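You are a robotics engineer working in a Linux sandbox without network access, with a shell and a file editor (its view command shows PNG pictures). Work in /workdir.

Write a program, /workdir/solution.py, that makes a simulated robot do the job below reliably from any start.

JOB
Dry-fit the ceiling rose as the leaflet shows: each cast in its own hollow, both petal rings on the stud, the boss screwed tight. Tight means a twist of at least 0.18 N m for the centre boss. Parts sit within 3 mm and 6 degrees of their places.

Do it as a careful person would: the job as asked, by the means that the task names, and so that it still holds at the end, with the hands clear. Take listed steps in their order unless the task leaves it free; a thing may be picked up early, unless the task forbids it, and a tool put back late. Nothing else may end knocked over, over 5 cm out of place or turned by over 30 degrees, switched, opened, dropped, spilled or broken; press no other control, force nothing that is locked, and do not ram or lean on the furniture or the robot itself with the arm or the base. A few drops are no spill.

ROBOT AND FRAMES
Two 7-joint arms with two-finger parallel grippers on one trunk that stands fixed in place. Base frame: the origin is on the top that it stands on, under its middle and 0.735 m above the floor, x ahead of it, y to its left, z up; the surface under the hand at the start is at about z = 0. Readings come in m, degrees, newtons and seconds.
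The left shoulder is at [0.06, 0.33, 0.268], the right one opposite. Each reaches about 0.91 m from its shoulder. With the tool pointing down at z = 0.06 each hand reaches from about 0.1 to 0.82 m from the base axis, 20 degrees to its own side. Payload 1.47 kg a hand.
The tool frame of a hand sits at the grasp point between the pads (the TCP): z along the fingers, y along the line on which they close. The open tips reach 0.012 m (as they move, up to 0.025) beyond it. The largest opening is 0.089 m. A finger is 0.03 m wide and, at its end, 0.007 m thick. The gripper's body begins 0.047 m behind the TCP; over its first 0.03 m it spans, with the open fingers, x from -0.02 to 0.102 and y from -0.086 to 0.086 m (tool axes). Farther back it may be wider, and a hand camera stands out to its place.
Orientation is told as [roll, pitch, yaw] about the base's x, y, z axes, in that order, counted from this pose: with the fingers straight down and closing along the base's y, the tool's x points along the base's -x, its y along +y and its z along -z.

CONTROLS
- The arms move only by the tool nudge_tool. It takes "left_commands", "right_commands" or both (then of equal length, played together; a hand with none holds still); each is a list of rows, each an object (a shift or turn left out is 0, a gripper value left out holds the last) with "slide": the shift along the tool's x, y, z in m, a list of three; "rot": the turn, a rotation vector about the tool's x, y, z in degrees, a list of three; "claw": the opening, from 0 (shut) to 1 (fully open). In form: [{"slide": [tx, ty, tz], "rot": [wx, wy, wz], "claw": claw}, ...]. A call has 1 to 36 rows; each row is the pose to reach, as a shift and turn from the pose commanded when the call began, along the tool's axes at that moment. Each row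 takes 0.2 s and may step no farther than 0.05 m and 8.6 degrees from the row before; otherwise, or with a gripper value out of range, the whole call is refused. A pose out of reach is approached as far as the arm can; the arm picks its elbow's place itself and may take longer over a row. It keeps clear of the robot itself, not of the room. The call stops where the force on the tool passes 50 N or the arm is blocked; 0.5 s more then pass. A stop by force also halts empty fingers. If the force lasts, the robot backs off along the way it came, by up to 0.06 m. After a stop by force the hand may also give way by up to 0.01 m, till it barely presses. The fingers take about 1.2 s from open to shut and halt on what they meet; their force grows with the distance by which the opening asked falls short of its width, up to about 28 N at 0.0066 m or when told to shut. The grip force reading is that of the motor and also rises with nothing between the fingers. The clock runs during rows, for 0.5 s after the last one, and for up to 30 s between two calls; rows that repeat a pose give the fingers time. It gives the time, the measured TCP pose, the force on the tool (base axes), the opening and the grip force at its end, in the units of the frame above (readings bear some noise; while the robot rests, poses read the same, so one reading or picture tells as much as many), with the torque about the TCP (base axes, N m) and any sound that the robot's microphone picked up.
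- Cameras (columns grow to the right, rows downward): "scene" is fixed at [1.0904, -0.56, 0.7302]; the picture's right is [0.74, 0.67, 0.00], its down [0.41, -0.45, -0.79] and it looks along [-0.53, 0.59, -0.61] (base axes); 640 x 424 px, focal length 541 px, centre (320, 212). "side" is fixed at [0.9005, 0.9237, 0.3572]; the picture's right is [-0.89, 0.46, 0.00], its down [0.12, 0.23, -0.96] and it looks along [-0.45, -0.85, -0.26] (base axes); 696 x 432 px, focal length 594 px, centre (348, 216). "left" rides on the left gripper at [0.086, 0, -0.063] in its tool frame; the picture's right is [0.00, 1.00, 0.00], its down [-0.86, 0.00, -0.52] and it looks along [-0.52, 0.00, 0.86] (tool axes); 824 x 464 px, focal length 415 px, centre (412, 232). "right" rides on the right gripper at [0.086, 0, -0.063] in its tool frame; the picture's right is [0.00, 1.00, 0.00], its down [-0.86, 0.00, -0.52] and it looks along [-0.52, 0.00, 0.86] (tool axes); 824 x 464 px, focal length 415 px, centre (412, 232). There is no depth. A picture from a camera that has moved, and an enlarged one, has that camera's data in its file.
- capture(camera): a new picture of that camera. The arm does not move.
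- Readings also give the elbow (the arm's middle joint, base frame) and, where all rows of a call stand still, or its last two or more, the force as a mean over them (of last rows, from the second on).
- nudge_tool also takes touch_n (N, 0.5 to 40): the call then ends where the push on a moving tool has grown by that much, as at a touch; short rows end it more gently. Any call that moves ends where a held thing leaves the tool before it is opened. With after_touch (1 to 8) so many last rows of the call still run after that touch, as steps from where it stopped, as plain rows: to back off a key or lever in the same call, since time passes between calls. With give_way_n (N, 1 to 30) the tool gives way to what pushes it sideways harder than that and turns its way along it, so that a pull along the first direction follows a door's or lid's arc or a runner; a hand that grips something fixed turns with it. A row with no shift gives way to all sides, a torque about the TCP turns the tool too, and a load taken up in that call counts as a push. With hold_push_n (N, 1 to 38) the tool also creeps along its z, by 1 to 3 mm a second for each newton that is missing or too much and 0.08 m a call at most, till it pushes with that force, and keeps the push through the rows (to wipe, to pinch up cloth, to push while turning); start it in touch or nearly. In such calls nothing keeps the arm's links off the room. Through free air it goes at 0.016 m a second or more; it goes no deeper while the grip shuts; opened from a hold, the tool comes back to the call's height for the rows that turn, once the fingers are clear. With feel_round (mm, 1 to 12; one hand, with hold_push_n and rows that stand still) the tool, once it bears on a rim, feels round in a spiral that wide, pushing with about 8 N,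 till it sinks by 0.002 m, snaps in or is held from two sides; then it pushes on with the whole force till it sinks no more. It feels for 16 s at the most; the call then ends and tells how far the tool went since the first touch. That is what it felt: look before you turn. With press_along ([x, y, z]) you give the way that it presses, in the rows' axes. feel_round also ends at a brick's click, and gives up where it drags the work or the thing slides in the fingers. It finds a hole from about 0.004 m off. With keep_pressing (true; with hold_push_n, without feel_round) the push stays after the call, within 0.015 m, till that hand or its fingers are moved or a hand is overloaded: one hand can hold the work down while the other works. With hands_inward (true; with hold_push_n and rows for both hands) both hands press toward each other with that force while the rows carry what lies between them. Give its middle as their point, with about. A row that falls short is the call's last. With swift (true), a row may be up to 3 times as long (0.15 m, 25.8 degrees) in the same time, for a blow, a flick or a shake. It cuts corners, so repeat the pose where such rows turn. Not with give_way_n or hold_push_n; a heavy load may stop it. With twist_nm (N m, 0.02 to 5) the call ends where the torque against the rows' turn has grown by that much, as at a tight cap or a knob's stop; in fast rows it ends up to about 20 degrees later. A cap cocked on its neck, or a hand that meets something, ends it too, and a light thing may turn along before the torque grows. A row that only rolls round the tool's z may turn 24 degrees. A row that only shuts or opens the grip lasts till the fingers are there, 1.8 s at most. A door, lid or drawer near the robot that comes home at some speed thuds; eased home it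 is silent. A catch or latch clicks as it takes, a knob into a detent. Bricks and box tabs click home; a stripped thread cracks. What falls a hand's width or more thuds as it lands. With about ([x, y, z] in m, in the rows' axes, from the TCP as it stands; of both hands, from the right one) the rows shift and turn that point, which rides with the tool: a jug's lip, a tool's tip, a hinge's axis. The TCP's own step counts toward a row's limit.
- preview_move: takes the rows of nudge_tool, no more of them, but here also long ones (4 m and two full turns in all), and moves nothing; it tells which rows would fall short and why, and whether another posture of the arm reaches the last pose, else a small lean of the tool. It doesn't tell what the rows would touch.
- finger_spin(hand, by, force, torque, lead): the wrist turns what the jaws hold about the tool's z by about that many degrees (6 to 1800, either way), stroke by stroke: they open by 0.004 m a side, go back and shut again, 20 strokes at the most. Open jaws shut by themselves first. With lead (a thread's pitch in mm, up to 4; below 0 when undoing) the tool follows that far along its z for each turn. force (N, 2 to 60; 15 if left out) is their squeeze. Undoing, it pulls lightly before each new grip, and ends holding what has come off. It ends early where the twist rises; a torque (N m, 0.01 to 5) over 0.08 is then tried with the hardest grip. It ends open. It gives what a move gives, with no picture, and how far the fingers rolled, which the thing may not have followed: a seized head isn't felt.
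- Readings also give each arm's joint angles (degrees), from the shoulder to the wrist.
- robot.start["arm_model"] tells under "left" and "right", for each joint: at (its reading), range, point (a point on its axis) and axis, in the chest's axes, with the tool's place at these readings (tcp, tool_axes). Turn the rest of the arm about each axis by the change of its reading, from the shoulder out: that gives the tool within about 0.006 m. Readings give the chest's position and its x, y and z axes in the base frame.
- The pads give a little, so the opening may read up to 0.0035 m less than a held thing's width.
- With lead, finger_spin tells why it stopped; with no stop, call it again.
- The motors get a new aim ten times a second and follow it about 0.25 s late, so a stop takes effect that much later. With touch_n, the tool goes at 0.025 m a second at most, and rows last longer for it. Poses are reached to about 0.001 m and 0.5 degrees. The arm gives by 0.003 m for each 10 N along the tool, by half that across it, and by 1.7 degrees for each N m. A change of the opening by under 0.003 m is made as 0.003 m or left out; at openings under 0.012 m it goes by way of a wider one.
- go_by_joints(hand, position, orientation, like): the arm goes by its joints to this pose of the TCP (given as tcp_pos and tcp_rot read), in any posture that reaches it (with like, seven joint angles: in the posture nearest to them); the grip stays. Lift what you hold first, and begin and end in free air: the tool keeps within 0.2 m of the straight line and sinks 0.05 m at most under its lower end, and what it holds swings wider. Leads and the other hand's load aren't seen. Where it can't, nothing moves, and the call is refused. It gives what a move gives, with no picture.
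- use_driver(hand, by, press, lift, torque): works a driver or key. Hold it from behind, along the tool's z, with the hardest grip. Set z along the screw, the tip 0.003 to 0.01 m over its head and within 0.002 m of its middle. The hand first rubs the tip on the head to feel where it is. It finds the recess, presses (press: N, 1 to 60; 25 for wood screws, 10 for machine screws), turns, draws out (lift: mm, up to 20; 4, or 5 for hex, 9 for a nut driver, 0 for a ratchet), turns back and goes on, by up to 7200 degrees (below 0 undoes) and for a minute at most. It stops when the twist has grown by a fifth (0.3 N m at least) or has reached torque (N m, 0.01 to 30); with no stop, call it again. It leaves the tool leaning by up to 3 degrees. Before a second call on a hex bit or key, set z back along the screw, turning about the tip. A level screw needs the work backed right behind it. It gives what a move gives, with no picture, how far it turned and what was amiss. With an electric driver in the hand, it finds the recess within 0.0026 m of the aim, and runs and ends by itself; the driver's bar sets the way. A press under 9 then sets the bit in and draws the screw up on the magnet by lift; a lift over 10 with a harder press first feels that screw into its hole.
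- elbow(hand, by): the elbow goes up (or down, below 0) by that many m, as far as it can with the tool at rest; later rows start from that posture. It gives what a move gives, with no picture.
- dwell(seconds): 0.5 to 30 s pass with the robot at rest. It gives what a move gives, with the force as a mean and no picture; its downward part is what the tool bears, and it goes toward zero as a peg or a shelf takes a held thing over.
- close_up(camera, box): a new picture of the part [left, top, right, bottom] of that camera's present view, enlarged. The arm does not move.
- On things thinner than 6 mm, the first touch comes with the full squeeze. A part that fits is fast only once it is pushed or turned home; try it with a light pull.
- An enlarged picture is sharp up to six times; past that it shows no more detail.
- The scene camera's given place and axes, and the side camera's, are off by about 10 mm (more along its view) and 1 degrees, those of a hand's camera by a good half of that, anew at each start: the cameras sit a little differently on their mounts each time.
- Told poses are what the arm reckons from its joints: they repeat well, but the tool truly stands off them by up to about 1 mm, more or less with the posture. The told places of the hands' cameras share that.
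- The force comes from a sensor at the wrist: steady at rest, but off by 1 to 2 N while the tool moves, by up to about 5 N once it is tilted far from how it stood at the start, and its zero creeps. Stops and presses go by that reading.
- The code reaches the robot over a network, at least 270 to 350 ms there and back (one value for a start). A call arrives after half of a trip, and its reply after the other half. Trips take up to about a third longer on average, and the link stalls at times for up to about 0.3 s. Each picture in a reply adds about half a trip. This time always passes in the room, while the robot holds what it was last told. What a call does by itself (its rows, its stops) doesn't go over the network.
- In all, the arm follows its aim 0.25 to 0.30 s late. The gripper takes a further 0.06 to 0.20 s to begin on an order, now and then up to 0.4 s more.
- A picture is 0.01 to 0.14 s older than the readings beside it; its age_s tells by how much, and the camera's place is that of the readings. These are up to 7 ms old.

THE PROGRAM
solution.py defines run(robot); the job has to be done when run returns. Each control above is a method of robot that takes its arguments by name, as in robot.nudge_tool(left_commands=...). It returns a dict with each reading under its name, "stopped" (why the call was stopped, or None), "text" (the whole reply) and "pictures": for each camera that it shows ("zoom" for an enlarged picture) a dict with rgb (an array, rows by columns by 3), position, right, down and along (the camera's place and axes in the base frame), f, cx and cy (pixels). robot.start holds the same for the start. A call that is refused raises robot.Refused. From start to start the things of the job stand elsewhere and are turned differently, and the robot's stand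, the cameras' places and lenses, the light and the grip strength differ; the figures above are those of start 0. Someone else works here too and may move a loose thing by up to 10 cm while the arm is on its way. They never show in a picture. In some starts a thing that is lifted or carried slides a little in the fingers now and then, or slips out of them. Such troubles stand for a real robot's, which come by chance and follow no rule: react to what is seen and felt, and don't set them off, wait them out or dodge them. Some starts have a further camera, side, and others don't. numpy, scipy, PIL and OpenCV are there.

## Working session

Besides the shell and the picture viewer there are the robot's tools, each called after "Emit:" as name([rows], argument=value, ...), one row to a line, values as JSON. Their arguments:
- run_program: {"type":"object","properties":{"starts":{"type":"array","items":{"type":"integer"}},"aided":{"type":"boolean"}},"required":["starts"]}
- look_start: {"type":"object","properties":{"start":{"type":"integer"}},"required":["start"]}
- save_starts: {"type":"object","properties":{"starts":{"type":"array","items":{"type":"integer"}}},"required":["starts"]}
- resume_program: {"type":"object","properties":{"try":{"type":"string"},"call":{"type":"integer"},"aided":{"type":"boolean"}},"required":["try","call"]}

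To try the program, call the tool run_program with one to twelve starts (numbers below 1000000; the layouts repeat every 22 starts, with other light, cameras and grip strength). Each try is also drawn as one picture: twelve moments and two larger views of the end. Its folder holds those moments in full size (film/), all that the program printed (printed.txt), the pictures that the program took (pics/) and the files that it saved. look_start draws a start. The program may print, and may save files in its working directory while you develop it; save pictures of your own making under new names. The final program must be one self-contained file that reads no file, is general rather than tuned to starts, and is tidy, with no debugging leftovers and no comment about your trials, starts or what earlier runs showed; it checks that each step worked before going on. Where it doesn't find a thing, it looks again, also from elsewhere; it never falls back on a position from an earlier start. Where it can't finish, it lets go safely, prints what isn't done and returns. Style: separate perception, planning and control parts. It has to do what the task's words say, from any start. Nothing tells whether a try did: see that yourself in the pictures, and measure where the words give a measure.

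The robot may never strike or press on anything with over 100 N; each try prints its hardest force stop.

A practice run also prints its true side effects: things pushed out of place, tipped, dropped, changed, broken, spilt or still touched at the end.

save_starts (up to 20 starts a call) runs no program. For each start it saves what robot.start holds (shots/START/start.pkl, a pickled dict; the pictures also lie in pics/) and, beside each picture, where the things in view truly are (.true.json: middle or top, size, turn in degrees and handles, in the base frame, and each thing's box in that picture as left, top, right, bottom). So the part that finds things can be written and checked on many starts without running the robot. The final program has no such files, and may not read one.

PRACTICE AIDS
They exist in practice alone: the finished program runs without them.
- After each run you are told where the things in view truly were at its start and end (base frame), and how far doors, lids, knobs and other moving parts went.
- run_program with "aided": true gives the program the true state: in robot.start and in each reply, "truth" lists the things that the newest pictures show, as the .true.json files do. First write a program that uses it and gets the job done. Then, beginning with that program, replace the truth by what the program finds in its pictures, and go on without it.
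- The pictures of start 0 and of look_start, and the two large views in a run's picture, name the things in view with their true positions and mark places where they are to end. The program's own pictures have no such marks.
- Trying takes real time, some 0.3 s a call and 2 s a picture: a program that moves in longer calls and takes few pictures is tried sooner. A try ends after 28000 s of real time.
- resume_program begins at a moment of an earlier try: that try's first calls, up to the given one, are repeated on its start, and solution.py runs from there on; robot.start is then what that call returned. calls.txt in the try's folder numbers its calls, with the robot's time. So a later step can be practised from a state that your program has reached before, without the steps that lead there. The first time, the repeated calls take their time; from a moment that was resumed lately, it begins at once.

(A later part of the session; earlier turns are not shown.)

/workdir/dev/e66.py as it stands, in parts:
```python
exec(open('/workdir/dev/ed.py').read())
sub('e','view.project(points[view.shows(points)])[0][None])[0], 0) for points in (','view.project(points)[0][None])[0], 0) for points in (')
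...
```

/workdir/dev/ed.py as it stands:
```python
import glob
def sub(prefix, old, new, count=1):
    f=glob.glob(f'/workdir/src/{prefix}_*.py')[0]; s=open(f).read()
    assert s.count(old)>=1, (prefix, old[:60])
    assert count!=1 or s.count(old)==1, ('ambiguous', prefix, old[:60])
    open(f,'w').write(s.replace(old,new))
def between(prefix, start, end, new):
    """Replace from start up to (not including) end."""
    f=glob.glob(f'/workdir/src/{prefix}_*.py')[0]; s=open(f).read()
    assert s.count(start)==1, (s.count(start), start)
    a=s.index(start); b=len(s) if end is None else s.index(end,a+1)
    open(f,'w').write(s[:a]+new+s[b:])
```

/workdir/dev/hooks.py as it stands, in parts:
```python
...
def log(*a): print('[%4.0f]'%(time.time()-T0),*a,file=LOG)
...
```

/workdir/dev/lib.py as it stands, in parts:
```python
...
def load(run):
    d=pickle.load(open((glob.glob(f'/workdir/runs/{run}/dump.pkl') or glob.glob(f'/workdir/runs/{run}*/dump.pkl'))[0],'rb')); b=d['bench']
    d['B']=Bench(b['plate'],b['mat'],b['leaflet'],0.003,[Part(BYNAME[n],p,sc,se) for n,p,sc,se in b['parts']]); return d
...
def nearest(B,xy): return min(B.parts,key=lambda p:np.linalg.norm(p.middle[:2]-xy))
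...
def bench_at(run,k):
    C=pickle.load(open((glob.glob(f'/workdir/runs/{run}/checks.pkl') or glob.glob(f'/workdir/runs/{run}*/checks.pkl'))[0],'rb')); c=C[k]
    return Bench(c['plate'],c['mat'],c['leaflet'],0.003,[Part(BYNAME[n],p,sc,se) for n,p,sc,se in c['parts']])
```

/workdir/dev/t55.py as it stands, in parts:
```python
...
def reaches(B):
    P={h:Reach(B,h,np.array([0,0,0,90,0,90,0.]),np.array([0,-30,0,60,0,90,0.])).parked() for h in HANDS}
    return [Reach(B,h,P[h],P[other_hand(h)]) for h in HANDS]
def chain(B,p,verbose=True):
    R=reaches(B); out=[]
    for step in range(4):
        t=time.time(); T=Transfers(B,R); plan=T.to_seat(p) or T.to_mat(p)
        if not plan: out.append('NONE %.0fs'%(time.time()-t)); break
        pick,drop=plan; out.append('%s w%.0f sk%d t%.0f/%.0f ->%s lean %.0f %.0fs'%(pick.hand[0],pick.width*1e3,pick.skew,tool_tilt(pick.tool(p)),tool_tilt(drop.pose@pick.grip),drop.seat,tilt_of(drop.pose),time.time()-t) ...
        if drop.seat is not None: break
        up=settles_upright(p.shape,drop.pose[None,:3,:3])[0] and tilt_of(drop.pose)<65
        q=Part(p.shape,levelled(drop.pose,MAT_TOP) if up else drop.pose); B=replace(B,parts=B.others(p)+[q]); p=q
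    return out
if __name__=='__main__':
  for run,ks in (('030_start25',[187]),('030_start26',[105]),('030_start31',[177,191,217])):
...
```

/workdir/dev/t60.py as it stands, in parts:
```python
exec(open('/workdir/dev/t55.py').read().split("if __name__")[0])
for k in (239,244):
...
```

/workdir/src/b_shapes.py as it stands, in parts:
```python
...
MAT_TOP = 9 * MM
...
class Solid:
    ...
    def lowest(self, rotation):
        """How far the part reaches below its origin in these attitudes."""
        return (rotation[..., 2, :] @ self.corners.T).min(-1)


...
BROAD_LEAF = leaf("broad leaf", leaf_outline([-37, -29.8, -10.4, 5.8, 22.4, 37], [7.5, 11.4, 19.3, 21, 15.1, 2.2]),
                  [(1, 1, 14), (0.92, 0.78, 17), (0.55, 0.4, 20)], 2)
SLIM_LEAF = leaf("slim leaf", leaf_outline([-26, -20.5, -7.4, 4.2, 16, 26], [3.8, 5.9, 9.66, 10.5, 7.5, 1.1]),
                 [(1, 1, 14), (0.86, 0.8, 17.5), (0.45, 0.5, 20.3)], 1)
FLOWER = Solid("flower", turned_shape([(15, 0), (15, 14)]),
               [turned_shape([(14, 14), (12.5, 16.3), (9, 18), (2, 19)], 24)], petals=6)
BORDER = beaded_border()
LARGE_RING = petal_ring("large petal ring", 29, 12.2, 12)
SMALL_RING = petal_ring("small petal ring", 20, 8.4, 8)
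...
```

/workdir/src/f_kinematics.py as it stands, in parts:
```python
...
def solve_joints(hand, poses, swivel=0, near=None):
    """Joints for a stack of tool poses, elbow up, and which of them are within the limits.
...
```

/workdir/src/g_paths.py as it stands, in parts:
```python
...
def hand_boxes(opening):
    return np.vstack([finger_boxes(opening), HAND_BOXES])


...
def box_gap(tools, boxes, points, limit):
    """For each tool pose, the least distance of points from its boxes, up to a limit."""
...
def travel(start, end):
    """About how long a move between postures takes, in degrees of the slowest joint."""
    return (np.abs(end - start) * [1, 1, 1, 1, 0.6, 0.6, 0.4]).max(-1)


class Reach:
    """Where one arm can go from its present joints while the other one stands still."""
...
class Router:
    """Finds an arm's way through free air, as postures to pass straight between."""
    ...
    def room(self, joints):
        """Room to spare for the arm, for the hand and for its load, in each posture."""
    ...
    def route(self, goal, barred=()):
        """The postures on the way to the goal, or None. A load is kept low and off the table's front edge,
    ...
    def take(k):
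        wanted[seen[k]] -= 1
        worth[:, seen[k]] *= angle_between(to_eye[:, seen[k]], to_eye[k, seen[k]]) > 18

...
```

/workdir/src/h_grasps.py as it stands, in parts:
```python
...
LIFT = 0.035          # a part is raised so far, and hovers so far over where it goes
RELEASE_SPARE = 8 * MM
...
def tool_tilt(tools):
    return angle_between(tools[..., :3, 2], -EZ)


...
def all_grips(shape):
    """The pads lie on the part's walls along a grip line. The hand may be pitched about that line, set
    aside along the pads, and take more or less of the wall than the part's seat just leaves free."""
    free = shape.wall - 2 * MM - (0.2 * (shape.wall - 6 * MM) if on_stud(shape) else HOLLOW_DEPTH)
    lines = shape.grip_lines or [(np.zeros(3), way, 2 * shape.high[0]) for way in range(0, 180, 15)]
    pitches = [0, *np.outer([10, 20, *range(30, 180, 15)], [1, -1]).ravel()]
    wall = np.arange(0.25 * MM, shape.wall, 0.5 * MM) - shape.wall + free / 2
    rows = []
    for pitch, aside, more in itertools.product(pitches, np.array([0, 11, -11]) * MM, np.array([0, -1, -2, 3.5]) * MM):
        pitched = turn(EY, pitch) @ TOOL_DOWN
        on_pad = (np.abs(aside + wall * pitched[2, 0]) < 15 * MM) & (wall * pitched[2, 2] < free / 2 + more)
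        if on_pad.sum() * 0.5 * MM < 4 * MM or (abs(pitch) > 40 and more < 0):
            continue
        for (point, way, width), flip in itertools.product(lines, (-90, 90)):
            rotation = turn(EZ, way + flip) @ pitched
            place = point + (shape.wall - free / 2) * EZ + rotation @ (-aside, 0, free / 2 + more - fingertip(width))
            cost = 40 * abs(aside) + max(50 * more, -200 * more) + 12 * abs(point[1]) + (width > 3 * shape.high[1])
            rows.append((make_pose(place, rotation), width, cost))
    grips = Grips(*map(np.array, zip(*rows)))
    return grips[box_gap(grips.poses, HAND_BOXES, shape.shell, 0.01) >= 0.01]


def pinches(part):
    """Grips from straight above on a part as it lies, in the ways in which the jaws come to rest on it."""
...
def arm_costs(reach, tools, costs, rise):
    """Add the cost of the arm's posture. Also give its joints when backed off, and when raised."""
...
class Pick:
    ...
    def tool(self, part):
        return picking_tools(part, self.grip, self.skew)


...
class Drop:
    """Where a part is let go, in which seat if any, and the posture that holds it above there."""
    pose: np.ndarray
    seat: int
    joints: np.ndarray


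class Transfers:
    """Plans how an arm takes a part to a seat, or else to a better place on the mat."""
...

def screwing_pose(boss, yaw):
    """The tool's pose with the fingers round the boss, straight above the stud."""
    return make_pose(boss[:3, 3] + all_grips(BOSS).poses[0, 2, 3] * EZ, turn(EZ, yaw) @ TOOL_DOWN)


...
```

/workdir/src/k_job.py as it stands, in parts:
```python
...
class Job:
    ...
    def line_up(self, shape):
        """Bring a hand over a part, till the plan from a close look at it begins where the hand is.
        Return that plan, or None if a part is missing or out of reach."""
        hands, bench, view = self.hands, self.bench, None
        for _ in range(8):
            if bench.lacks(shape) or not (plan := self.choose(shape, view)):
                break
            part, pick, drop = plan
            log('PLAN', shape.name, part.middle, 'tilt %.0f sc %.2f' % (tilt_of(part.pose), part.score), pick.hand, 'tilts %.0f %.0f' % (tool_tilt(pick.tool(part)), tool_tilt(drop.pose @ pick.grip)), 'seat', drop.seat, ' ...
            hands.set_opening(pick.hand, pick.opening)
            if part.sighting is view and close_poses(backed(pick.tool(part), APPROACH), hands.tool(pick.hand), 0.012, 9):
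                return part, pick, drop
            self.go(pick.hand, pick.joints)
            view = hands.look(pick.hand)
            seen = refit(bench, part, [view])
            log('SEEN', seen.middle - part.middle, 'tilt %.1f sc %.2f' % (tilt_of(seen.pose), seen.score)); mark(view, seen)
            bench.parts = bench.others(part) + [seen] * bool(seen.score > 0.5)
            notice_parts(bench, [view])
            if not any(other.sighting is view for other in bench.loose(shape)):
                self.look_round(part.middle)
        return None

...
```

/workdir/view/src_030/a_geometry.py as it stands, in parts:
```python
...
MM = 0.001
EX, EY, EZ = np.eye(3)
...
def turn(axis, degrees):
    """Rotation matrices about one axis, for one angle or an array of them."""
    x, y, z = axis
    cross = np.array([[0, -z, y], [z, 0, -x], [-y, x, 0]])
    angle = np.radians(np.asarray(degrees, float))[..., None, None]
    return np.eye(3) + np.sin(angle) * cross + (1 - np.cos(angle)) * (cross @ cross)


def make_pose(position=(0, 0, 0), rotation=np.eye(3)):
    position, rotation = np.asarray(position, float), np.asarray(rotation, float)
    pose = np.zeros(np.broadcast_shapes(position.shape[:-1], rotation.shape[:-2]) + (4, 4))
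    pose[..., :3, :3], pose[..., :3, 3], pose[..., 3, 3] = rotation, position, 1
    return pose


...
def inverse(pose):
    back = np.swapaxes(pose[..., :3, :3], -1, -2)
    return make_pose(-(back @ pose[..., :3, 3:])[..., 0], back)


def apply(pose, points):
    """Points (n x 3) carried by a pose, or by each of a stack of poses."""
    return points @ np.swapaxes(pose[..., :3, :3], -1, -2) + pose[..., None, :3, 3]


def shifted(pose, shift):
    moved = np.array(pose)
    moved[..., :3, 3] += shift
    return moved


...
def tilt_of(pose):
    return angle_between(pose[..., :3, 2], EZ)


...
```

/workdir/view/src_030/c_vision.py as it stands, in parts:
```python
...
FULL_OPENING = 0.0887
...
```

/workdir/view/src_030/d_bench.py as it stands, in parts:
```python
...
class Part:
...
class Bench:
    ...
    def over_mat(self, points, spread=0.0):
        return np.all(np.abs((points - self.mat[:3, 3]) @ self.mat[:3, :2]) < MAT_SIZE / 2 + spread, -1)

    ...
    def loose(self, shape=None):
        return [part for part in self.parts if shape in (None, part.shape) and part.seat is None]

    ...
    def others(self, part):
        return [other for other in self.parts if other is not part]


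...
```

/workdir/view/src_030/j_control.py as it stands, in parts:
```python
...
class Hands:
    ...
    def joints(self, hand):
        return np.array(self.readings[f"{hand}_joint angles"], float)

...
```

View /workdir/view/a.png

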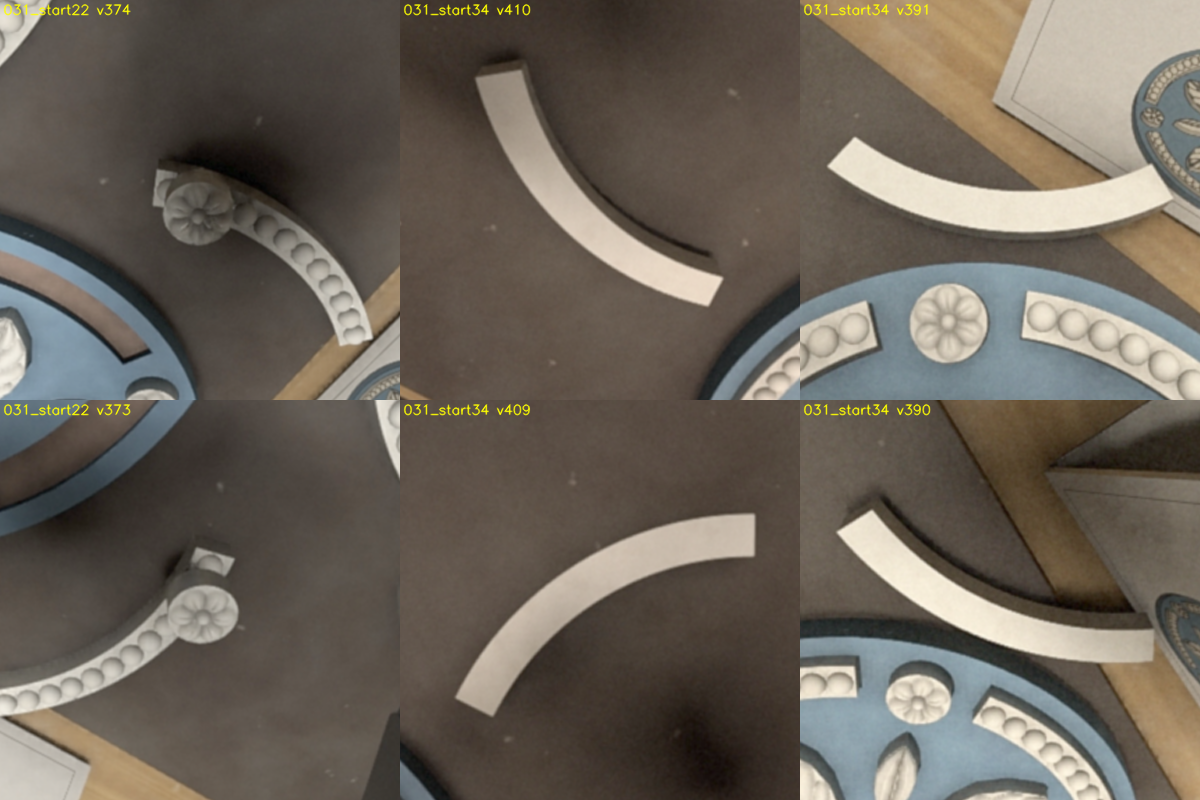

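```bash
cd /workdir && awk -F'[][]' '{t=$2+0} (t>=1045&&t<=1052)||(t>=1078&&t<=1087)||(t>=1130&&t<=1140)||(t>=1162&&t<=1232)' runs/031_start34/log.txt | grep -v "plate fit\|REVIEW\|STRAY\|view" | cut -c1-235 | head -90
```

```text
[1045] PLAN beaded border [ 0.4783 -0.3352  0.019 ] tilt 0 sc 0.86 right tilts 0 0 seat 2 open 0.035
[1046]    #592 nudge r 4.8s [4, 10, 0, 140, 0, 30, -70] [0.4743, -0.2984, 0.0411] op 0.0353 0.0 F [0.4, -0.5, -0.5] {'right_commands': (5, [-0.0, 0.0, 0.07], None), 'touch_n': 5} 
[1047]       TRUE in tool beaded border cast [-34.1  14.   22.2] yaw 106.0 tilt 0
[1047] BETWEEN [ 0.  -0.  -0.1 -0.  -0.3 -0.3] sc 0.83 arrival [ 0.0005 -0.0002 -0.0003]
[1048]    #594 nudge r 2.2s [4, 10, 0, 140, 0, 30, -70] [0.4744, -0.2984, 0.0414] op 0.0191 27.9 F [0.3, -0.4, -0.4] {'right_commands': (2, 0, 0)} 
[1050]    #595 nudge r 2.2s [4, 5, 0, 140, 0, 36, -70] [0.4743, -0.299, 0.0753] op 0.0 20.5 F [0.6, 0.0, -0.2] {'right_commands': (2, [0.0, 0.0, -0.035], None), 'touch_n': 15} stopped in row 2 (right hand): the held thing left the tool
[1050] HITCH Hitch('the beaded border slipped out of the fingers')
[1051]    #596 nudge r 2.2s [4, 5, 0, 140, 0, 36, -70] [0.4745, -0.299, 0.0754] op 0.0888 0.0 F [0.0, 0.1, -0.7] {'right_commands': (1, 0, 1.0)} 
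[1052]    #597 go_by r 2.3s [7, -4, 3, 130, 1, 54, -70] [0.4829, -0.2518, 0.179] op 0.0888 0.1 F [0.3, 0.0, -0.4] dq [-3. -0.  3.] err [ 0.2 -0.2 -0.6] 
[1078] SEEN [0.0003 0.0005 0.    ] tilt 0.0 sc 0.83
[1078] PLAN beaded border [ 0.5448 -0.3384  0.019 ] tilt 0 sc 0.83 right tilts 0 0 seat 1 open 0.035
[1080]    #619 nudge r 5.5s [3, 20, 0, 126, 0, 35, -72] [0.5403, -0.3014, 0.0419] op 0.0353 0.1 F [0.6, -0.5, -0.4] {'right_commands': (5, [0.0005, 0.0, 0.07], None), 'touch_n': 5} 
[1081]       TRUE in tool beaded border cast [-33.1  14.5  22.8] yaw 105.5 tilt 0
[1081] BETWEEN [-2.   0.6 -0.1  0.1  0.2 -1.2] sc 0.63 arrival [ 0.0002 -0.      0.0005]
[1082]    #621 nudge r 2.4s [3, 20, 0, 126, 0, 35, -72] [0.5404, -0.3014, 0.0418] op 0.0191 27.6 F [0.7, -0.3, -0.5] {'right_commands': (2, 0, 0)} 
[1085]    #622 nudge r 2.3s [3, 15, 1, 125, 0, 40, -72] [0.5397, -0.3015, 0.0767] op 0.0 15.0 F [0.1, -0.3, -0.8] {'right_commands': (2, [0.0, 0.0, -0.035], None), 'touch_n': 15} stopped in row 2 (right hand): the held thing left the t
[1085] HITCH Hitch('the beaded border slipped out of the fingers')
[1085]    #623 nudge r 2.3s [3, 15, 1, 125, 0, 40, -72] [0.5397, -0.3016, 0.0766] op 0.0888 0.2 F [0.1, -0.2, -0.6] {'right_commands': (1, 0, 1.0)} 
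[1086]    #624 go_by r 1.6s [5, 7, 4, 116, 0, 56, -71] [0.5482, -0.254, 0.1797] op 0.0888 0.1 F [0.4, -0.2, -0.6] dq [-3.  0.  4.] err [0.1 0.1 0.1] 
[1130] PLAN beaded border [ 0.6203 -0.2848  0.019 ] tilt 0 sc 0.86 right tilts 0 0 seat 3 open 0.035
[1132]    #656 nudge r 5.3s [9, 32, -1, 106, 1, 42, 114] [0.6158, -0.2478, 0.0412] op 0.0344 0.1 F [0.9, -0.4, -0.1] {'right_commands': (5, [-0.0004, 0.0008, 0.07], None), 'touch_n': 5} 
[1132]       TRUE in tool beaded border cast [ 33.5 -15.   22.1] yaw -74.2 tilt 0
[1133] BETWEEN [ 0.8 -0.  -0.   0.1  0.2 -0. ] sc 0.91 arrival [-0.0002 -0.     -0.0002]
[1134]    #658 nudge r 2.4s [9, 32, -1, 106, 1, 42, 113] [0.6159, -0.2477, 0.0417] op 0.0191 28.2 F [0.4, 0.4, -0.5] {'right_commands': (2, 0, 0)} 
[1136]    #659 nudge r 2.3s [9, 28, -1, 105, 1, 47, 113] [0.6156, -0.2478, 0.0769] op 0.0191 27.9 F [0.1, 0.0, -1.0] {'right_commands': (2, [0.0, 0.0, -0.035], None), 'touch_n': 15} 
[1138]    #660 go_by r 2.7s [17, 3, 2, 139, 0, 38, 39] [0.4542, -0.1927, 0.0884] op 0.0 22.8 F [0.4, -0.1, -0.1] dq [-3.  1.  2.] err [ 5.1 -1.2  0. ] stopped (right hand): the held thing left the tool; the commanded pose is now the me
[1138] HITCH Hitch('the beaded border slipped out of the fingers')
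[1139]    #661 nudge r 2.3s [17, 3, 3, 139, 0, 38, 39] [0.454, -0.1926, 0.088] op 0.0888 0.1 F [0.4, -0.1, -0.3] {'right_commands': (1, 0, 1.0)} 
[1140]    #662 go_by r 2.3s [33, -8, 1, 126, -7, 42, 18] [0.4894, -0.0623, 0.2705] op 0.0888 0.0 F [1.4, -0.8, 1.0] dq [-1.  0.  1.] err [ 0.2 -0.3 -0.5] 
[1162] SEEN [ 0.001  -0.0002  0.    ] tilt 0.0 sc 0.82
[1162] PLAN beaded border [ 0.5037 -0.1963  0.036 ] tilt 0 sc 0.82 right tilts 0 0 seat 3 open 0.035
[1164]    #671 nudge r 4.9s [16, 20, -2, 122, 1, 38, 10] [0.5394, -0.2083, 0.0584] op 0.0349 0.1 F [0.5, -0.7, -0.8] {'right_commands': (5, [0.0011, 0.0, 0.07], None), 'touch_n': 5} 
[1165]       TRUE in tool beaded border cast [-34.5 -15.2  21.6] yaw -106.1 tilt 0
[1165] BETWEEN [ 0.1 -0.1 -0.1 -0.3  0.   0.2] sc 0.90 arrival [ 0.0004 -0.0001  0.    ]
[1167]    #673 nudge r 2.4s [16, 19, -1, 122, 1, 38, 10] [0.5394, -0.2083, 0.0586] op 0.0191 28.0 F [1.0, -0.3, -0.2] {'right_commands': (2, 0, 0)} 
[1169]    #674 nudge r 2.3s [16, 15, -2, 121, 1, 44, 10] [0.5393, -0.2083, 0.0944] op 0.0191 28.4 F [0.4, -0.3, -1.0] {'right_commands': (2, [0.0, 0.0, -0.035], None), 'touch_n': 15} 
[1170]    #675 go_by r 1.3s [16, 14, 1, 124, 0, 42, 1] [0.5232, -0.1928, 0.0888] op 0.0191 27.9 F [0.7, -0.3, -1.2] dq [-1.  0.  1.] err [-0.  -0.4  0.4] 
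[1170]       TRUE in tool beaded border cast [-34.8 -13.6  21.9] yaw -106.5 tilt 0
[1171] HOVER plate [-0.1  0.2 -0.7  0.1  0.   0.2] held [-0.6  0.7 -0.   0.1  0.3  0. ] 0.87
[1172]    #677 nudge r 2.1s [16, 18, 1, 125, 0, 38, 2] [0.5247, -0.1909, 0.0612] op 0.0191 27.7 F [0.7, -0.4, -0.6] {'right_commands': (3, [0.0014, -0.001, 0.0275], None)} 
[1175]    #678 nudge r 3.4s [16, 19, 1, 125, 0, 37, 2] [0.5245, -0.1915, 0.0524] op 0.0191 27.7 F [0.2, -0.6, 0.5] {'right_commands': (12, [0.0001, -0.0, 0.011], None), 'touch_n': 4} stopped in row 12 (right hand): the force on the too
[1175] DOWN short -0.4 lateral [0.0693 0.5314]
[1176]    #679 nudge r 1.2s [16, 19, 1, 125, 0, 37, 2] [0.5245, -0.1915, 0.0523] op 0.0273 0.1 F [0.6, -0.6, -0.2] {'right_commands': (1, 0, np.float64(0.3032694475760992))} 
[1176]    #680 nudge r 1.7s [16, 11, 1, 122, 0, 47, 1] [0.5242, -0.1913, 0.1219] op 0.0273 0.1 F [0.8, -0.6, -0.9] {'right_commands': (4, [0.0, 0.0, -0.07], None)} 
[1177] HOME beaded border 3 False [ 0.5 -0.1  0.2  0.1 -0.2  0. ] sc 0.77 n 150 misfit 0.7
[1177] CHECK 681
[1232] SEARCH beaded border 1
```

```bash
cd /workdir && cat src/j_control.py && python - <<'E'
import glob,re,os
for f in sorted(glob.glob('/workdir/runs/*/log.txt')):
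    L=open(f).read().split('\n'); n=sum('BETWEEN' in l for l in L); out=[]
    for i,l in enumerate(L):
        if 'HITCH' in l and ('slipped' in l or 'slid' in l) and not any('CHAOS' in x for x in L[i-2:i]):
            out.append(re.sub(r".*the (.*) (slipped|has slid).*",r"\1 \2",l)+('@lift' if "'touch_n': 15" in L[i-1] else '')+'#%d'%sum('BETWEEN' in x for x in L[:i]))
    if out: print(f.split('/')[-2],n,out)
E
grep -l "Hitch: the .* slipped" runs/028*/printed.txt
```

```text
# ======================================================================================
# Control
# ======================================================================================

class Hands:
    """The robot's controls, in terms of poses, with its latest readings."""

    def __init__(self, robot):
        self.robot, self.readings = robot, robot.start
        self.mount_error = {hand: np.eye(4) for hand in HANDS}
        self.aims = {hand: self.tool(hand) for hand in HANDS}

    def joints(self, hand):
        return np.array(self.readings[f"{hand}_joint angles"], float)

    def tool(self, hand):
        turned = Rotation.from_euler("xyz", self.readings[f"{hand}_tcp_rot"], degrees=True)
        return make_pose(self.readings[f"{hand}_tcp_pos"], turned.as_matrix() @ TOOL_DOWN)

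    def aim(self, hand):
        """The pose last commanded, from which rows count. The tool stands a little off it at random."""
        tool = self.tool(hand)
        return self.aims[hand] if close_poses(self.aims[hand], tool, 2.5 * MM, 1.5) else tool

    def opening(self, hand):
        return self.readings[f"{hand}_opening"]

    def call(self, control, **arguments):
        """Use a control; tell why it stopped early, if it did."""
        try:
            self.readings = getattr(self.robot, control)(**arguments)
        except self.robot.Refused as refusal:
            raise Hitch(f"{control} was refused: {refusal}") from None
        return self.readings["stopped"]

    def look(self, camera):
        try:
            picture = self.robot.capture(camera=camera)["pictures"][camera]
        except self.robot.Refused as refusal:
            raise Hitch(f"no picture from the {camera} camera: {refusal}") from None
        if camera not in HANDS:
            return View(picture)
        return View(picture, self.mount_error[camera], self.tool(camera), self.opening(camera))

    def go(self, hand, joints):
        self.aims[hand] = tool = tool_pose(hand, joints)
        orientation = Rotation.from_matrix(tool[:3, :3] @ TOOL_DOWN).as_euler("xyz", degrees=True)
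        return self.call("go_by_joints", hand=hand, position=tool[:3, 3].tolist(),
                         orientation=orientation.tolist(), like=joints.tolist())

    def nudge(self, hand, rows, **options):
        return self.call("nudge_tool", **{f"{hand}_commands": rows}, **options)

    def move(self, hand, goals, step=0.02, **options):
        """Go straight from pose to pose, in rows no longer than a step."""
        start, path = self.aim(hand), np.zeros((1, 6))
        for goal in goals:
            relative = inverse(start) @ goal
            target = np.r_[relative[:3, 3], np.degrees(rotation_vector(relative[:3, :3]))]
            count = int(np.max(np.linalg.norm((target - path[-1]).reshape(2, 3), axis=1) / (step, 6))) + 1
            path = np.vstack([path, np.linspace(path[-1], target, count + 1)[1:]])
        stop = self.nudge(hand, [{"slide": row[:3].tolist(), "rot": row[3:].tolist()} for row in path[1:]], **options)
        passed = np.linspace(path[:-1], path[1:], 40).reshape(-1, 6) if stop else path[-1:]
        poses = start @ make_pose(passed[:, :3], Rotation.from_rotvec(passed[:, 3:], degrees=True).as_matrix())
        self.aims[hand] = poses[np.linalg.norm(poses[:, :3, 3] - self.tool(hand)[:3, 3], axis=1).argmin()]
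        return stop

    def shift(self, hand, shift, step=0.02, **options):
        return self.move(hand, [shifted(self.aim(hand), shift)], step, **options)

    def rub_round(self, hand, radius):
        """Press lightly on the load and lead it once round a small circle, so that it drops into an opening."""
        start = self.aim(hand)
        slides = at_height(arc(radius, np.arange(0, 361, 30)), 0) @ start[:3, :3]
        rows = [{"slide": slide.tolist()} for slide in slides] + [{}] * 3
        stop = self.nudge(hand, rows, hold_push_n=4, press_along=(-start[2, :3]).tolist())
        self.aims[hand] = shifted(start, (self.tool(hand)[2, 3] - start[2, 3] - 1.2 * MM) * EZ)
        return stop

    def wind_back(self, hand, degrees):
        """Roll the empty hand till its wrist stands so far short of the middle of its range."""
        roll = -degrees - SIDE[hand] * self.joints(hand)[6]
        self.aims[hand] = self.aim(hand) @ flat_pose(0, 0, 0, roll)
        self.nudge(hand, [{"rot": [0, 0, float(angle)]} for angle in np.linspace(0, roll, 2 + int(abs(roll) / 24))[1:]])

    def spin(self, hand, degrees, torque):
        """Screw in what is between the fingers; tell how far, and why it stopped early if it did."""
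        stop = self.call("finger_spin", hand=hand, by=degrees, torque=torque, lead=THREAD_PITCH / MM)
        return self.readings["fingers rolled"], stop

    def set_opening(self, hand, opening):
        for _ in range(3):
            if abs(self.opening(hand) - opening) > 3 * MM:
                self.nudge(hand, [{"claw": min(opening / FULL_OPENING, 1)}])

    def shut(self, hand):
        self.nudge(hand, [{"claw": 0}] * 2)

    def holds(self, hand, width):
        return -6 * MM < self.opening(hand) - width < 3 * MM
018_start14 7 ['beaded border has slid#1']
026_start1 21 ['boss has slid#20']
026_start3 20 ['beaded border has slid#16']
026_start4 23 ['broad leaf has slid#4']
026_start5 25 ['broad leaf slipped#4', 'beaded border slipped#21']
029_start19 23 ['beaded border slipped#17']
030_start32 15 ['broad leaf slipped#1']
031_start34 24 ['broad leaf slipped@lift#16', 'beaded border slipped@lift#19', 'beaded border slipped@lift#21', 'beaded border slipped#23']
```

```bash
cd /workdir && cat src/a_geometry.py src/d_bench.py; grep -n "def finger_boxes" -B12 -A14 src/c_vision.py
```

```text
"""Dry-fit a ceiling rose in the leaflet's order: broad leaves, slim leaves, flowers and beaded
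borders into their hollows, the large and the small petal ring onto the stud, and the boss tight.

The file has five parts: geometry and the things' shapes, perception, planning, control, the job.
Lengths are in metres and angles in degrees; a pose is a 4 x 4 matrix in the base frame.
"""
import contextlib
import functools
import itertools
from dataclasses import dataclass, field, replace

import cv2
import numpy as np
from scipy.optimize import least_squares
from scipy.sparse.csgraph import dijkstra
from scipy.spatial.transform import Rotation

# ======================================================================================
# Geometry
# ======================================================================================

MM = 0.001
EX, EY, EZ = np.eye(3)
HANDS = ("left", "right")


class Hitch(Exception):
    """A step did not work as planned, and maybe a place needs another look."""

    def __init__(self, what, place=None):
        super().__init__(what)
        self.place = place


def unit(v):
    return v / np.maximum(np.linalg.norm(v, axis=-1, keepdims=True), 1e-12)


def turn(axis, degrees):
    """Rotation matrices about one axis, for one angle or an array of them."""
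    x, y, z = axis
    cross = np.array([[0, -z, y], [z, 0, -x], [-y, x, 0]])
    angle = np.radians(np.asarray(degrees, float))[..., None, None]
    return np.eye(3) + np.sin(angle) * cross + (1 - np.cos(angle)) * (cross @ cross)


def make_pose(position=(0, 0, 0), rotation=np.eye(3)):
    position, rotation = np.asarray(position, float), np.asarray(rotation, float)
    pose = np.zeros(np.broadcast_shapes(position.shape[:-1], rotation.shape[:-2]) + (4, 4))
    pose[..., :3, :3], pose[..., :3, 3], pose[..., 3, 3] = rotation, position, 1
    return pose


def flat_pose(x, y, z, yaw):
    return make_pose(np.stack(np.broadcast_arrays(x, y, z), -1), turn(EZ, yaw))


def inverse(pose):
    back = np.swapaxes(pose[..., :3, :3], -1, -2)
    return make_pose(-(back @ pose[..., :3, 3:])[..., 0], back)


def apply(pose, points):
    """Points (n x 3) carried by a pose, or by each of a stack of poses."""
    return points @ np.swapaxes(pose[..., :3, :3], -1, -2) + pose[..., None, :3, 3]


def shifted(pose, shift):
    moved = np.array(pose)
    moved[..., :3, 3] += shift
    return moved


def twisted(pose, twist, pivot):
    """The pose after a small motion: a shift, and a turn (radians) about the pivot."""
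    rotation = Rotation.from_rotvec(twist[3:]).as_matrix()
    return make_pose(pivot + twist[:3] - rotation @ pivot, rotation) @ pose


def rotation_vector(rotation):
    return Rotation.from_matrix(rotation).as_rotvec()


def angle_between(a, b):
    return np.degrees(np.arccos(np.clip(np.sum(unit(a) * unit(b), -1), -1, 1)))


def tilt_of(pose):
    return angle_between(pose[..., :3, 2], EZ)


def yaw_of(pose):
    return np.degrees(np.arctan2(pose[..., 1, 0], pose[..., 0, 0]))


def close_poses(poses, pose, distance, degrees):
    """Whether poses lie within a distance and a turn of a pose."""
    cosine = (np.sum(poses[..., :3, :3] * pose[:3, :3], (-1, -2)) - 1) / 2
    return (np.linalg.norm(poses[..., :3, 3] - pose[:3, 3], axis=-1) < distance) & (cosine > np.cos(np.radians(degrees)))


def arc(radius, degrees):
    angle = np.radians(degrees)
    return radius * np.stack([np.cos(angle), np.sin(angle)], -1)


def circle(radius, count=36):
    return arc(radius, np.arange(count) * 360 / count)


def at_height(outline, z):
    return np.c_[outline, np.broadcast_to(z, len(outline))]


def box_corners(low, high):
    return np.array(list(itertools.product(*zip(low, high))), float)


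def box_distance(points, low, high):
    """Signed distance of points from a box along the axes."""
    outside = np.maximum(np.asarray(low) - points, points - np.asarray(high))
    return np.linalg.norm(np.maximum(outside, 0), axis=-1) + np.minimum(outside.max(-1), 0)



# ======================================================================================
# Perception: the plate, the mat and the leaflet
# ======================================================================================

LEAFLET_ON_FOOT = make_pose(3 * MM * EZ, turn(EY, 90 - LEAFLET_LEAN)) @ make_pose((-LEAFLET_SIZE[0] / 2, 0, 0))
PLATE_RIM = Sheet([circle(PLATE_RADIUS, 60)], PLATE.tint, 1)


@dataclass(eq=False)
class Part:
    shape: Solid
    pose: np.ndarray
    score: float = 1.0
    seat: int = None
    sighting: View = None

    @property
    def middle(self):
        return apply(self.pose, self.shape.middle[None])[0]


@dataclass
class Bench:
    """What is known of the table: where the fixtures are, to within a doubt, and the parts."""
    plate: np.ndarray
    mat: np.ndarray
    leaflet: np.ndarray
    doubt: float
    parts: list = field(default_factory=list)

    def ground(self, points, spread=0.0):
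        """The height of the table, mat or plate under points, the last two grown by a spread."""
        return np.where(self.over_plate(points, spread), PLATE_TOP, np.where(self.over_mat(points, spread), MAT_TOP, 0))

    def over_mat(self, points, spread=0.0):
        return np.all(np.abs((points - self.mat[:3, 3]) @ self.mat[:3, :2]) < MAT_SIZE / 2 + spread, -1)

    def over_plate(self, points, spread=0.0):
        return np.linalg.norm(points[..., :2] - self.plate[:2, 3], axis=-1) < PLATE_RADIUS + spread

    def move_plate(self, plate):
        motion = levelled(plate, PLATE_TOP) @ inverse(self.plate)
        self.plate = motion @ self.plate
        for part in self.parts:
            part.pose = part.pose if part.seat is None else motion @ part.pose

    def seat_pose(self, shape, seat):
        return self.plate @ SEATS[shape][seat]

    def free_seats(self, shape):
        taken = [part.seat for part in self.parts if part.shape is shape]
        return [seat for seat in range(len(SEATS[shape])) if seat not in taken]

    def loose(self, shape=None):
        return [part for part in self.parts if shape in (None, part.shape) and part.seat is None]

    def seated(self):
        return [part for part in self.parts if part.seat is not None]

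    def trusted(self):
        """The seated parts, and for each free seat the best seen loose one, if it was seen well."""
        good = sorted((part for part in self.loose() if part.score > 0.5), key=lambda part: -part.score)
        kinds = [[part for part in good if part.shape is shape][:len(self.free_seats(shape))] for shape in SEATS]
        return sum(kinds, self.seated())

    def lacks(self, shape):
        return len(self.loose(shape)) < len(self.free_seats(shape))

    def next_shape(self):
        return next((shape for shape in SEATS if self.free_seats(shape)), None)

    def others(self, part):
        return [other for other in self.parts if other is not part]


def levelled(pose, z):
    return flat_pose(pose[0, 3], pose[1, 3], z, yaw_of(pose))


def pose_grid(centre, shifts, yaws):
    """Poses shifted level from a centre pose and turned about the vertical through it."""
    x, y, yaw = (values.ravel() for values in np.meshgrid(shifts, shifts, yaws))
    return make_pose(centre[:3, 3] + np.c_[x, y, 0 * x], turn(EZ, yaw) @ centre[:3, :3])


def best_sheet_pose(sheet, views, poses, gap):
    """Of many poses, the one that puts the sheet's tint inside its outline and none outside."""
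    some = slice(None, None, max(1, len(sheet.points) // 150))
    merit = np.zeros(len(poses))
    for view, batch in itertools.product(views, np.array_split(np.arange(len(poses)), 1 + len(poses) // 4000)):
        level = int(np.clip(np.log2(gap * view.f / np.linalg.norm(poses[0, :3, 3] - view.eye)) - 1, 0, 3))
        sides = [view.project(apply(poses[batch], sheet.points[some] + side * sheet.inward[some]))[0]
                 for side in (gap, -gap)]
        inner, outer = (tinted(view.colours(pixels, level), sheet.tint).clip(0) for pixels in sides)
        step = ((inner - outer) / (np.maximum(inner, outer) + 30)).clip(-0.3, 0.5)
        merit[batch] += np.mean(step * view.frames(sides[0]) * view.frames(sides[1]), 1)
    return poses[merit.argmax()]


def search_sheet(sheet, views, poses, gap):
    pose = best_sheet_pose(sheet, views, poses, gap)
    for size in (gap, gap / 2):
        near = pose_grid(pose, np.linspace(-1.5, 1.5, 7) * size, np.linspace(-1, 1, 9) * size / (2 * MM))
        pose = best_sheet_pose(sheet, views, near, size / 2)
    return pose


def find_plate(view, guess, span, in_front=()):
    """Search the plate within a span of a guess. Of its four like turns, take the guess's."""
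    pose = best_sheet_pose(PLATE_RIM, [view], pose_grid(guess, np.arange(-span, span, 0.012), [0]), 12 * MM)
    pose = search_sheet(PLATE, [view], pose_grid(pose, np.linspace(-18, 18, 10) * MM, np.arange(-44, 45, 4)), 5 * MM)
    fit = fit_shape(PLATE, pose, [view], 4 * MM, (20, 20, 20, 2, 2, 5), in_front=in_front)
    return fit if fit.score > 0.45 and fit.count > 100 else None


def find_mat(views, plate):
    poses = pose_grid(levelled(plate, MAT_TOP), np.linspace(-0.048, 0.048, 9), np.arange(0, 180, 3))
    mat = fit_shape(MAT, search_sheet(MAT, views, poses, 10 * MM), views, 6 * MM, (20, 20, 0.3, 0.05, 0.05, 3)).pose
    return flat_pose(*mat[:2, 3], MAT_TOP, yaw_of(mat) + 180 * (mat[:3, 0] @ mat[:3, 3] < 0))


def find_leaflet(views, mat):
    """The leaflet stands behind the mat. Its pose is that of the middle of its lower edge."""
    behind = mat @ make_pose((-MAT_SIZE[0] / 2 - 0.06, 0, -MAT_TOP)) @ LEAFLET_ON_FOOT
    poses = pose_grid(behind, np.linspace(-0.16, 0.16, 29), np.arange(-15, 16, 3))
    fit = fit_shape(LEAFLET, search_sheet(LEAFLET, views, poses, 10 * MM), views, 8 * MM, (20, 20, 1, 0.5, 0.5, 3))
    return levelled(fit.pose @ inverse(LEAFLET_ON_FOOT), 0)


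def first_impression(view):
    """The bench roughly, from a camera whose own place is only roughly known."""
    fit = find_plate(view, flat_pose(0.5, 0, PLATE_TOP, 0), 0.45)
    if fit is None:
        return None
    plate = levelled(fit.pose, PLATE_TOP)
    view.pose = plate @ inverse(fit.pose) @ view.pose
    mat = find_mat([view], plate)
    return Bench(plate, mat, find_leaflet([view], mat), doubt=0.035)


def calibrate_camera(sights):
    """How a hand's camera truly sits on its mount, and where the plate is, from pairs of
    a view with its told pose and the plate as fitted in it."""
    first = levelled(sights[0][1].pose, PLATE_TOP)
    arm_error = np.diag(np.r_[[0.4 * MM] * 3, np.radians([0.06] * 3)] ** 2)
    scales = [np.linalg.cholesky(np.linalg.inv(np.linalg.inv(fit.information) + arm_error)).T for _, fit in sights]
    sigma = np.r_[4 * MM, 4 * MM, 7 * MM, np.radians([0.6] * 3), 0.1, 0.1, 0.5 * MM, np.radians([0.1, 0.1, 10])]

    def unpack(x):
        return twisted(np.eye(4), x[:6], np.zeros(3)), twisted(first, x[6:], first[:3, 3])

    def misses(scaled):
        mount_error, plate = unpack(scaled * sigma)
        rows = [scale @ twist_between(fit.pose, view.told @ inverse(view.told @ mount_error) @ plate, fit.pose[:3, 3])
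                for (view, fit), scale in zip(sights, scales)]
        return np.concatenate([*rows, scaled])

    mount_error, plate = unpack(least_squares(misses, np.zeros(12), loss="soft_l1", f_scale=3).x * sigma)
    return mount_error, levelled(plate, PLATE_TOP)
6-
7-FULL_OPENING = 0.0887
8-CAMERA_IN_TOOL = make_pose((0.086, 0, -0.063), turn(EY, -31.17) @ turn(EZ, 90))
9-
10-
11-def fingertip(opening):
12-    """How far the fingertips reach beyond the TCP; they swing on links as they close."""
13-    open_angle = np.radians(40.15)
14-    angle = np.arcsin(np.sin(open_angle) - (FULL_OPENING - opening) / 0.11)
15-    return 0.0124 + 0.055 * (np.cos(angle) - np.cos(open_angle))
16-
17-
18:def finger_boxes(opening):
19-    """The fingers and their links as boxes (low and high corner) in the tool frame."""
20-    tip, half = fingertip(opening), opening / 2
21-    one = np.array([[(-0.015, half, tip - 0.010), (0.015, half + 0.007, tip)],
22-                    [(-0.015, half, tip - 0.042), (0.015, half + 0.013, tip - 0.010)],
23-                    [(-0.020, half, -0.070), (0.020, half + 0.034, tip - 0.040)]])
24-    other = one * (1, -1, 1)
25-    other[:, :, 1] = other[:, ::-1, 1]
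26-    return np.vstack([one, other])
27-
28-
29-class View:
30-    """One picture, with the camera's pose and, for a hand's camera, the fingers in the way."""
31-
32-    def __init__(self, picture, mount_error=np.eye(4), tool=None, opening=FULL_OPENING):
```

```bash
cd /workdir && cp -r src view/src_031 && python - <<'E'
exec(open('/workdir/dev/ed.py').read())
sub('h',"pitches = [0, *np.outer([10, 20, *range(30, 180, 15)], [1, -1]).ravel()]","pitches = [0, *np.outer([10, 20, *range(30, 180, 15)], [1, -1]).ravel(), 180]")
sub('h','''    """Where a part is let go, in which seat if any, and the posture that holds it above there."""
    pose: np.ndarray
    seat: int
    joints: np.ndarray
''','''    """Where a part is let go, in which seat if any, and the posture that holds it above there.
    Or the posture that holds it out, and the pick by which the other hand takes it."""
    pose: np.ndarray
    seat: int
    joints: np.ndarray
    take: Pick = None
''')
sub('h','''@dataclass
class Pick:''','''def clear_of_grip(grips, grip, width):
    """Which of the grips leave room for another hand that holds the part."""
    shares = np.array(list(itertools.product(np.linspace(0, 1, 5), repeat=3)))
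    points = apply(grip, np.vstack([low + shares * (high - low) for low, high in hand_boxes(width + RELEASE_SPARE)]))
    openings = np.minimum(grips.widths + 16 * MM, FULL_OPENING)
    return np.array([min(box_gap(pose[None], hand_boxes(opening), points, 0.01)[0] for opening in (narrow, wide)) > 4 * MM
                     for pose, narrow, wide in zip(grips.poses, grips.widths, openings)])


def meeting_poses(bench, shape, grips):
    """Poses of a part over the mat in which the left and the right hand's grips come from their own sides."""
    between = Rotation.align_vectors([EY], [grips["right"][:3, 2] - grips["left"][:3, 2]])[0].as_matrix()
    choices = itertools.product((0.3, 0.4, 0.5), (-0.12, 0, 0.12), (0.14, 0.18, 0.24), (-30, 0, 30), range(0, 360, 30))
    *place, heading, roll = map(np.array, zip(*choices))
    rotations = turn(EZ, heading) @ turn(EY, roll) @ between
    poses = make_pose(np.transpose(place) - rotations @ shape.middle, rotations)
    return poses[bench.over_mat(poses[:, :3, 3]) & np.all([tool_tilt(poses @ grip) < 95 for grip in grips.values()], 0)]


@dataclass
class Pick:''')
sub('h','''

def screwing_pose(''','''
    def meeting(self, giver, taker, part, pick, take):
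        """The drop by which the part passes between these two grips, or None."""
        grip, width = take.poses, take.widths
        poses = meeting_poses(self.bench, part.shape, {giver.hand: pick.grip, taker.hand: grip})
        opening, held = min(width + 16 * MM, FULL_OPENING), Part(part.shape, inverse(pick.grip))
        costs, _, giving = arm_costs(giver, poses @ pick.grip, 20 * poses[:, 2, 3], 0)
        costs, taking, _ = arm_costs(taker, poses @ grip, costs + travel(pick.joints, giving) / 100, 0)
        for k in np.argsort(costs + np.abs(taking[:, 6]) / 100)[:min(np.isfinite(costs).sum(), 40)]:
            rooms = Router(giver, pick.width, held).room(giving[k, None]), Router(taker, opening).room(taking[k, None])
            if min(room.min() for room in rooms) >= 0:
                return Drop(poses[k], None, giving[k], Pick(taker.hand, grip, width, opening, taking[k]))
        return None

    def to_other_hand(self, part):
        """For a part on its back or its side, a pick and a drop into the other hand, which takes it from its top."""
        grips = all_grips(part.shape)
        takes = grips[tool_tilt(grips.poses) < 1]
        takes = takes[np.argsort(takes.costs)]
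        options = [(cost, pick, giver, taker) for giver, taker in itertools.permutations(self.reaches)
                   for found, picks in [self.picks(giver, part, pinches(part) + grips)]
                   for cost, pick in zip(found.costs, picks)] if tilt_of(part.pose) > 60 else []
        for _, pick, giver, taker in sorted(options, key=lambda option: option[0])[:30]:
            for k in np.flatnonzero(clear_of_grip(takes, pick.grip, pick.width))[:2]:
                if drop := self.meeting(giver, taker, part, pick, takes[k]):
                    return pick, drop
        return None


def screwing_pose(''')
E
cat > dev/t61.py <<'E'
exec(open('/workdir/dev/t55.py').read().split("if __name__")[0])
def show(B,p):
    R=reaches(B); T=Transfers(B,R); t=time.time(); plan=T.to_other_hand(p)
    if not plan: print(p.shape.name,round(tilt_of(p.pose)),'NONE %.0fs'%(time.time()-t)); return
    pick,drop=plan; g=Reach(B,pick.hand,solve_joints(pick.hand,shifted(pick.tool(p),LIFT*EZ)[None],near=pick.joints)[0][0],[r for r in R if r.hand!=pick.hand][0].joints)
    B2=replace(B,parts=B.others(p)); g.bench=B2
    path=Router(g,pick.width,Part(p.shape,inverse(pick.grip))).route(drop.joints)
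    tk=drop.take; B3=replace(B,parts=B.others(p)+[Part(p.shape,drop.pose)])
    path2=Router(Reach(B3,tk.hand,[r for r in R if r.hand==tk.hand][0].joints,drop.joints),tk.opening).route(tk.joints)
    print(p.shape.name,round(tilt_of(p.pose)),pick.hand,'grip',(pick.grip[:3,3]*1e3).round(),'tilt %.0f'%tool_tilt(pick.tool(p)),'take',(tk.grip[:3,3]*1e3).round(),'meet',Part(p.shape,drop.pose).middle,drop.joints.round(),tk.joints.round(),None if path is None else len(path),None if path2 is None else len(path2),'%.0fs'%(time.time()-t))
if __name__=='__main__':
    C=pickle.load(open('/workdir/runs/031_start34/checks.pkl','rb')); print([k for k in C if k>590])
    B=bench_at('031_start34',max(C))
    for p in B.loose(BORDER): print(p.middle,p.score); show(B,p)
    q=nearest(B,(.5,-.33))
    for sh,roll in ((BORDER,(EY,90)),(BORDER,(EY,-90)),(LARGE_RING,(EX,170)),(SMALL_RING,(EX,170)),(BROAD_LEAF,(EX,180)),(SLIM_LEAF,(EX,180)),(FLOWER,(EX,170))):
        Rm=turn(EZ,20)@turn(*roll); pose=make_pose(q.middle-Rm@sh.middle,Rm); pose[2,3]=MAT_TOP-sh.lowest(Rm)
        p=Part(sh,pose); show(replace(B,parts=B.others(q)+[p]),p)
E
python dev/t61.py
```

```text
[600, 615, 627, 652, 667, 681, 692, 727, 741, 777, 787, 819, 834, 866, 876, 908, 923, 955, 969, 1001, 1015]
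[ 0.3378 -0.1773  0.0189] 0.6720174038841126
beaded border 179 right grip [-13.  57. -11.] tilt 1 take [-0.  0. 32.] meet [ 0.5  -0.12  0.14] [ -9.  31.   0. 132.  81.  93. 102.] [ 15.  35.   0. 120. 104.  84.  85.] 2 1 2s
[ 0.502  -0.3308  0.0196] 0.755389775005703
beaded border 178 right grip [ -0.  -0. -11.] tilt 0 take [-13. -57.  32.] meet [0.5  0.   0.14] [ 20.  22.   0. 145. 140.  81. -55.] [  3.  69.   0.  61.  73. 110. -39.] 2 1 1s
beaded border 90 right grip [-31.   0.  10.] tilt 0 take [-18. -67.  32.] meet [ 0.4  -0.12  0.14] [  3.  17.   0. 121.  47.  86.   1.] [ 22.  39.   0.  90.  59.  81. -10.] 2 1 1s
beaded border 90 right grip [12. -0. 10.] tilt 0 take [ -6. -37.  32.] meet [0.5  0.   0.14] [ 20.  13.   0. 129.  88.  52.  83.] [  46.   -8.    0.  150. -136.   27.  -10.] 2 3 5s
large petal ring 170 right grip [  0.   5. -13.] tilt 5 take [ 0.  0. 24.] meet [0.5  0.12 0.14] [ 22.  40.   0. 109. 103.  82. -60.] [-16.  39.   0. 111.  70. 102.  -2.] 2 1 2s
small petal ring 170 right grip [  0.   6. -15.] tilt 5 take [ 0.  0. 27.] meet [0.5  0.   0.14] [  17.   19.    0.  142.  128.   74. -105.] [  3.  60.   0.  69.  65. 113.   0.] 2 1 2s
broad leaf 180 right grip [  2.   0. -10.] tilt 0 take [ 0.  0. 25.] meet [0.5  0.   0.14] [  9.  32.   0. 124.  98.  86.  84.] [ -0.  32.   0. 124.  90.  90.  -6.] 2 1 1s
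slim leaf 180 right grip [  1.   0. -11.] tilt 0 take [ 0.  0. 30.] meet [0.5  0.   0.14] [  9.  32.   0. 123.  98.  86.  84.] [ -1.  32.   0. 124.  89.  90.  -6.] 2 1 1s
flower 170 right grip [ -0.  -5. -13.] tilt 5 take [ 0.  0. 34.] meet [0.5  0.12 0.14] [ 23.  37.   0. 112. 103.  78. -90.] [-16.  35.   0. 113.  69.  99.  -0.] 2 1 6s
```

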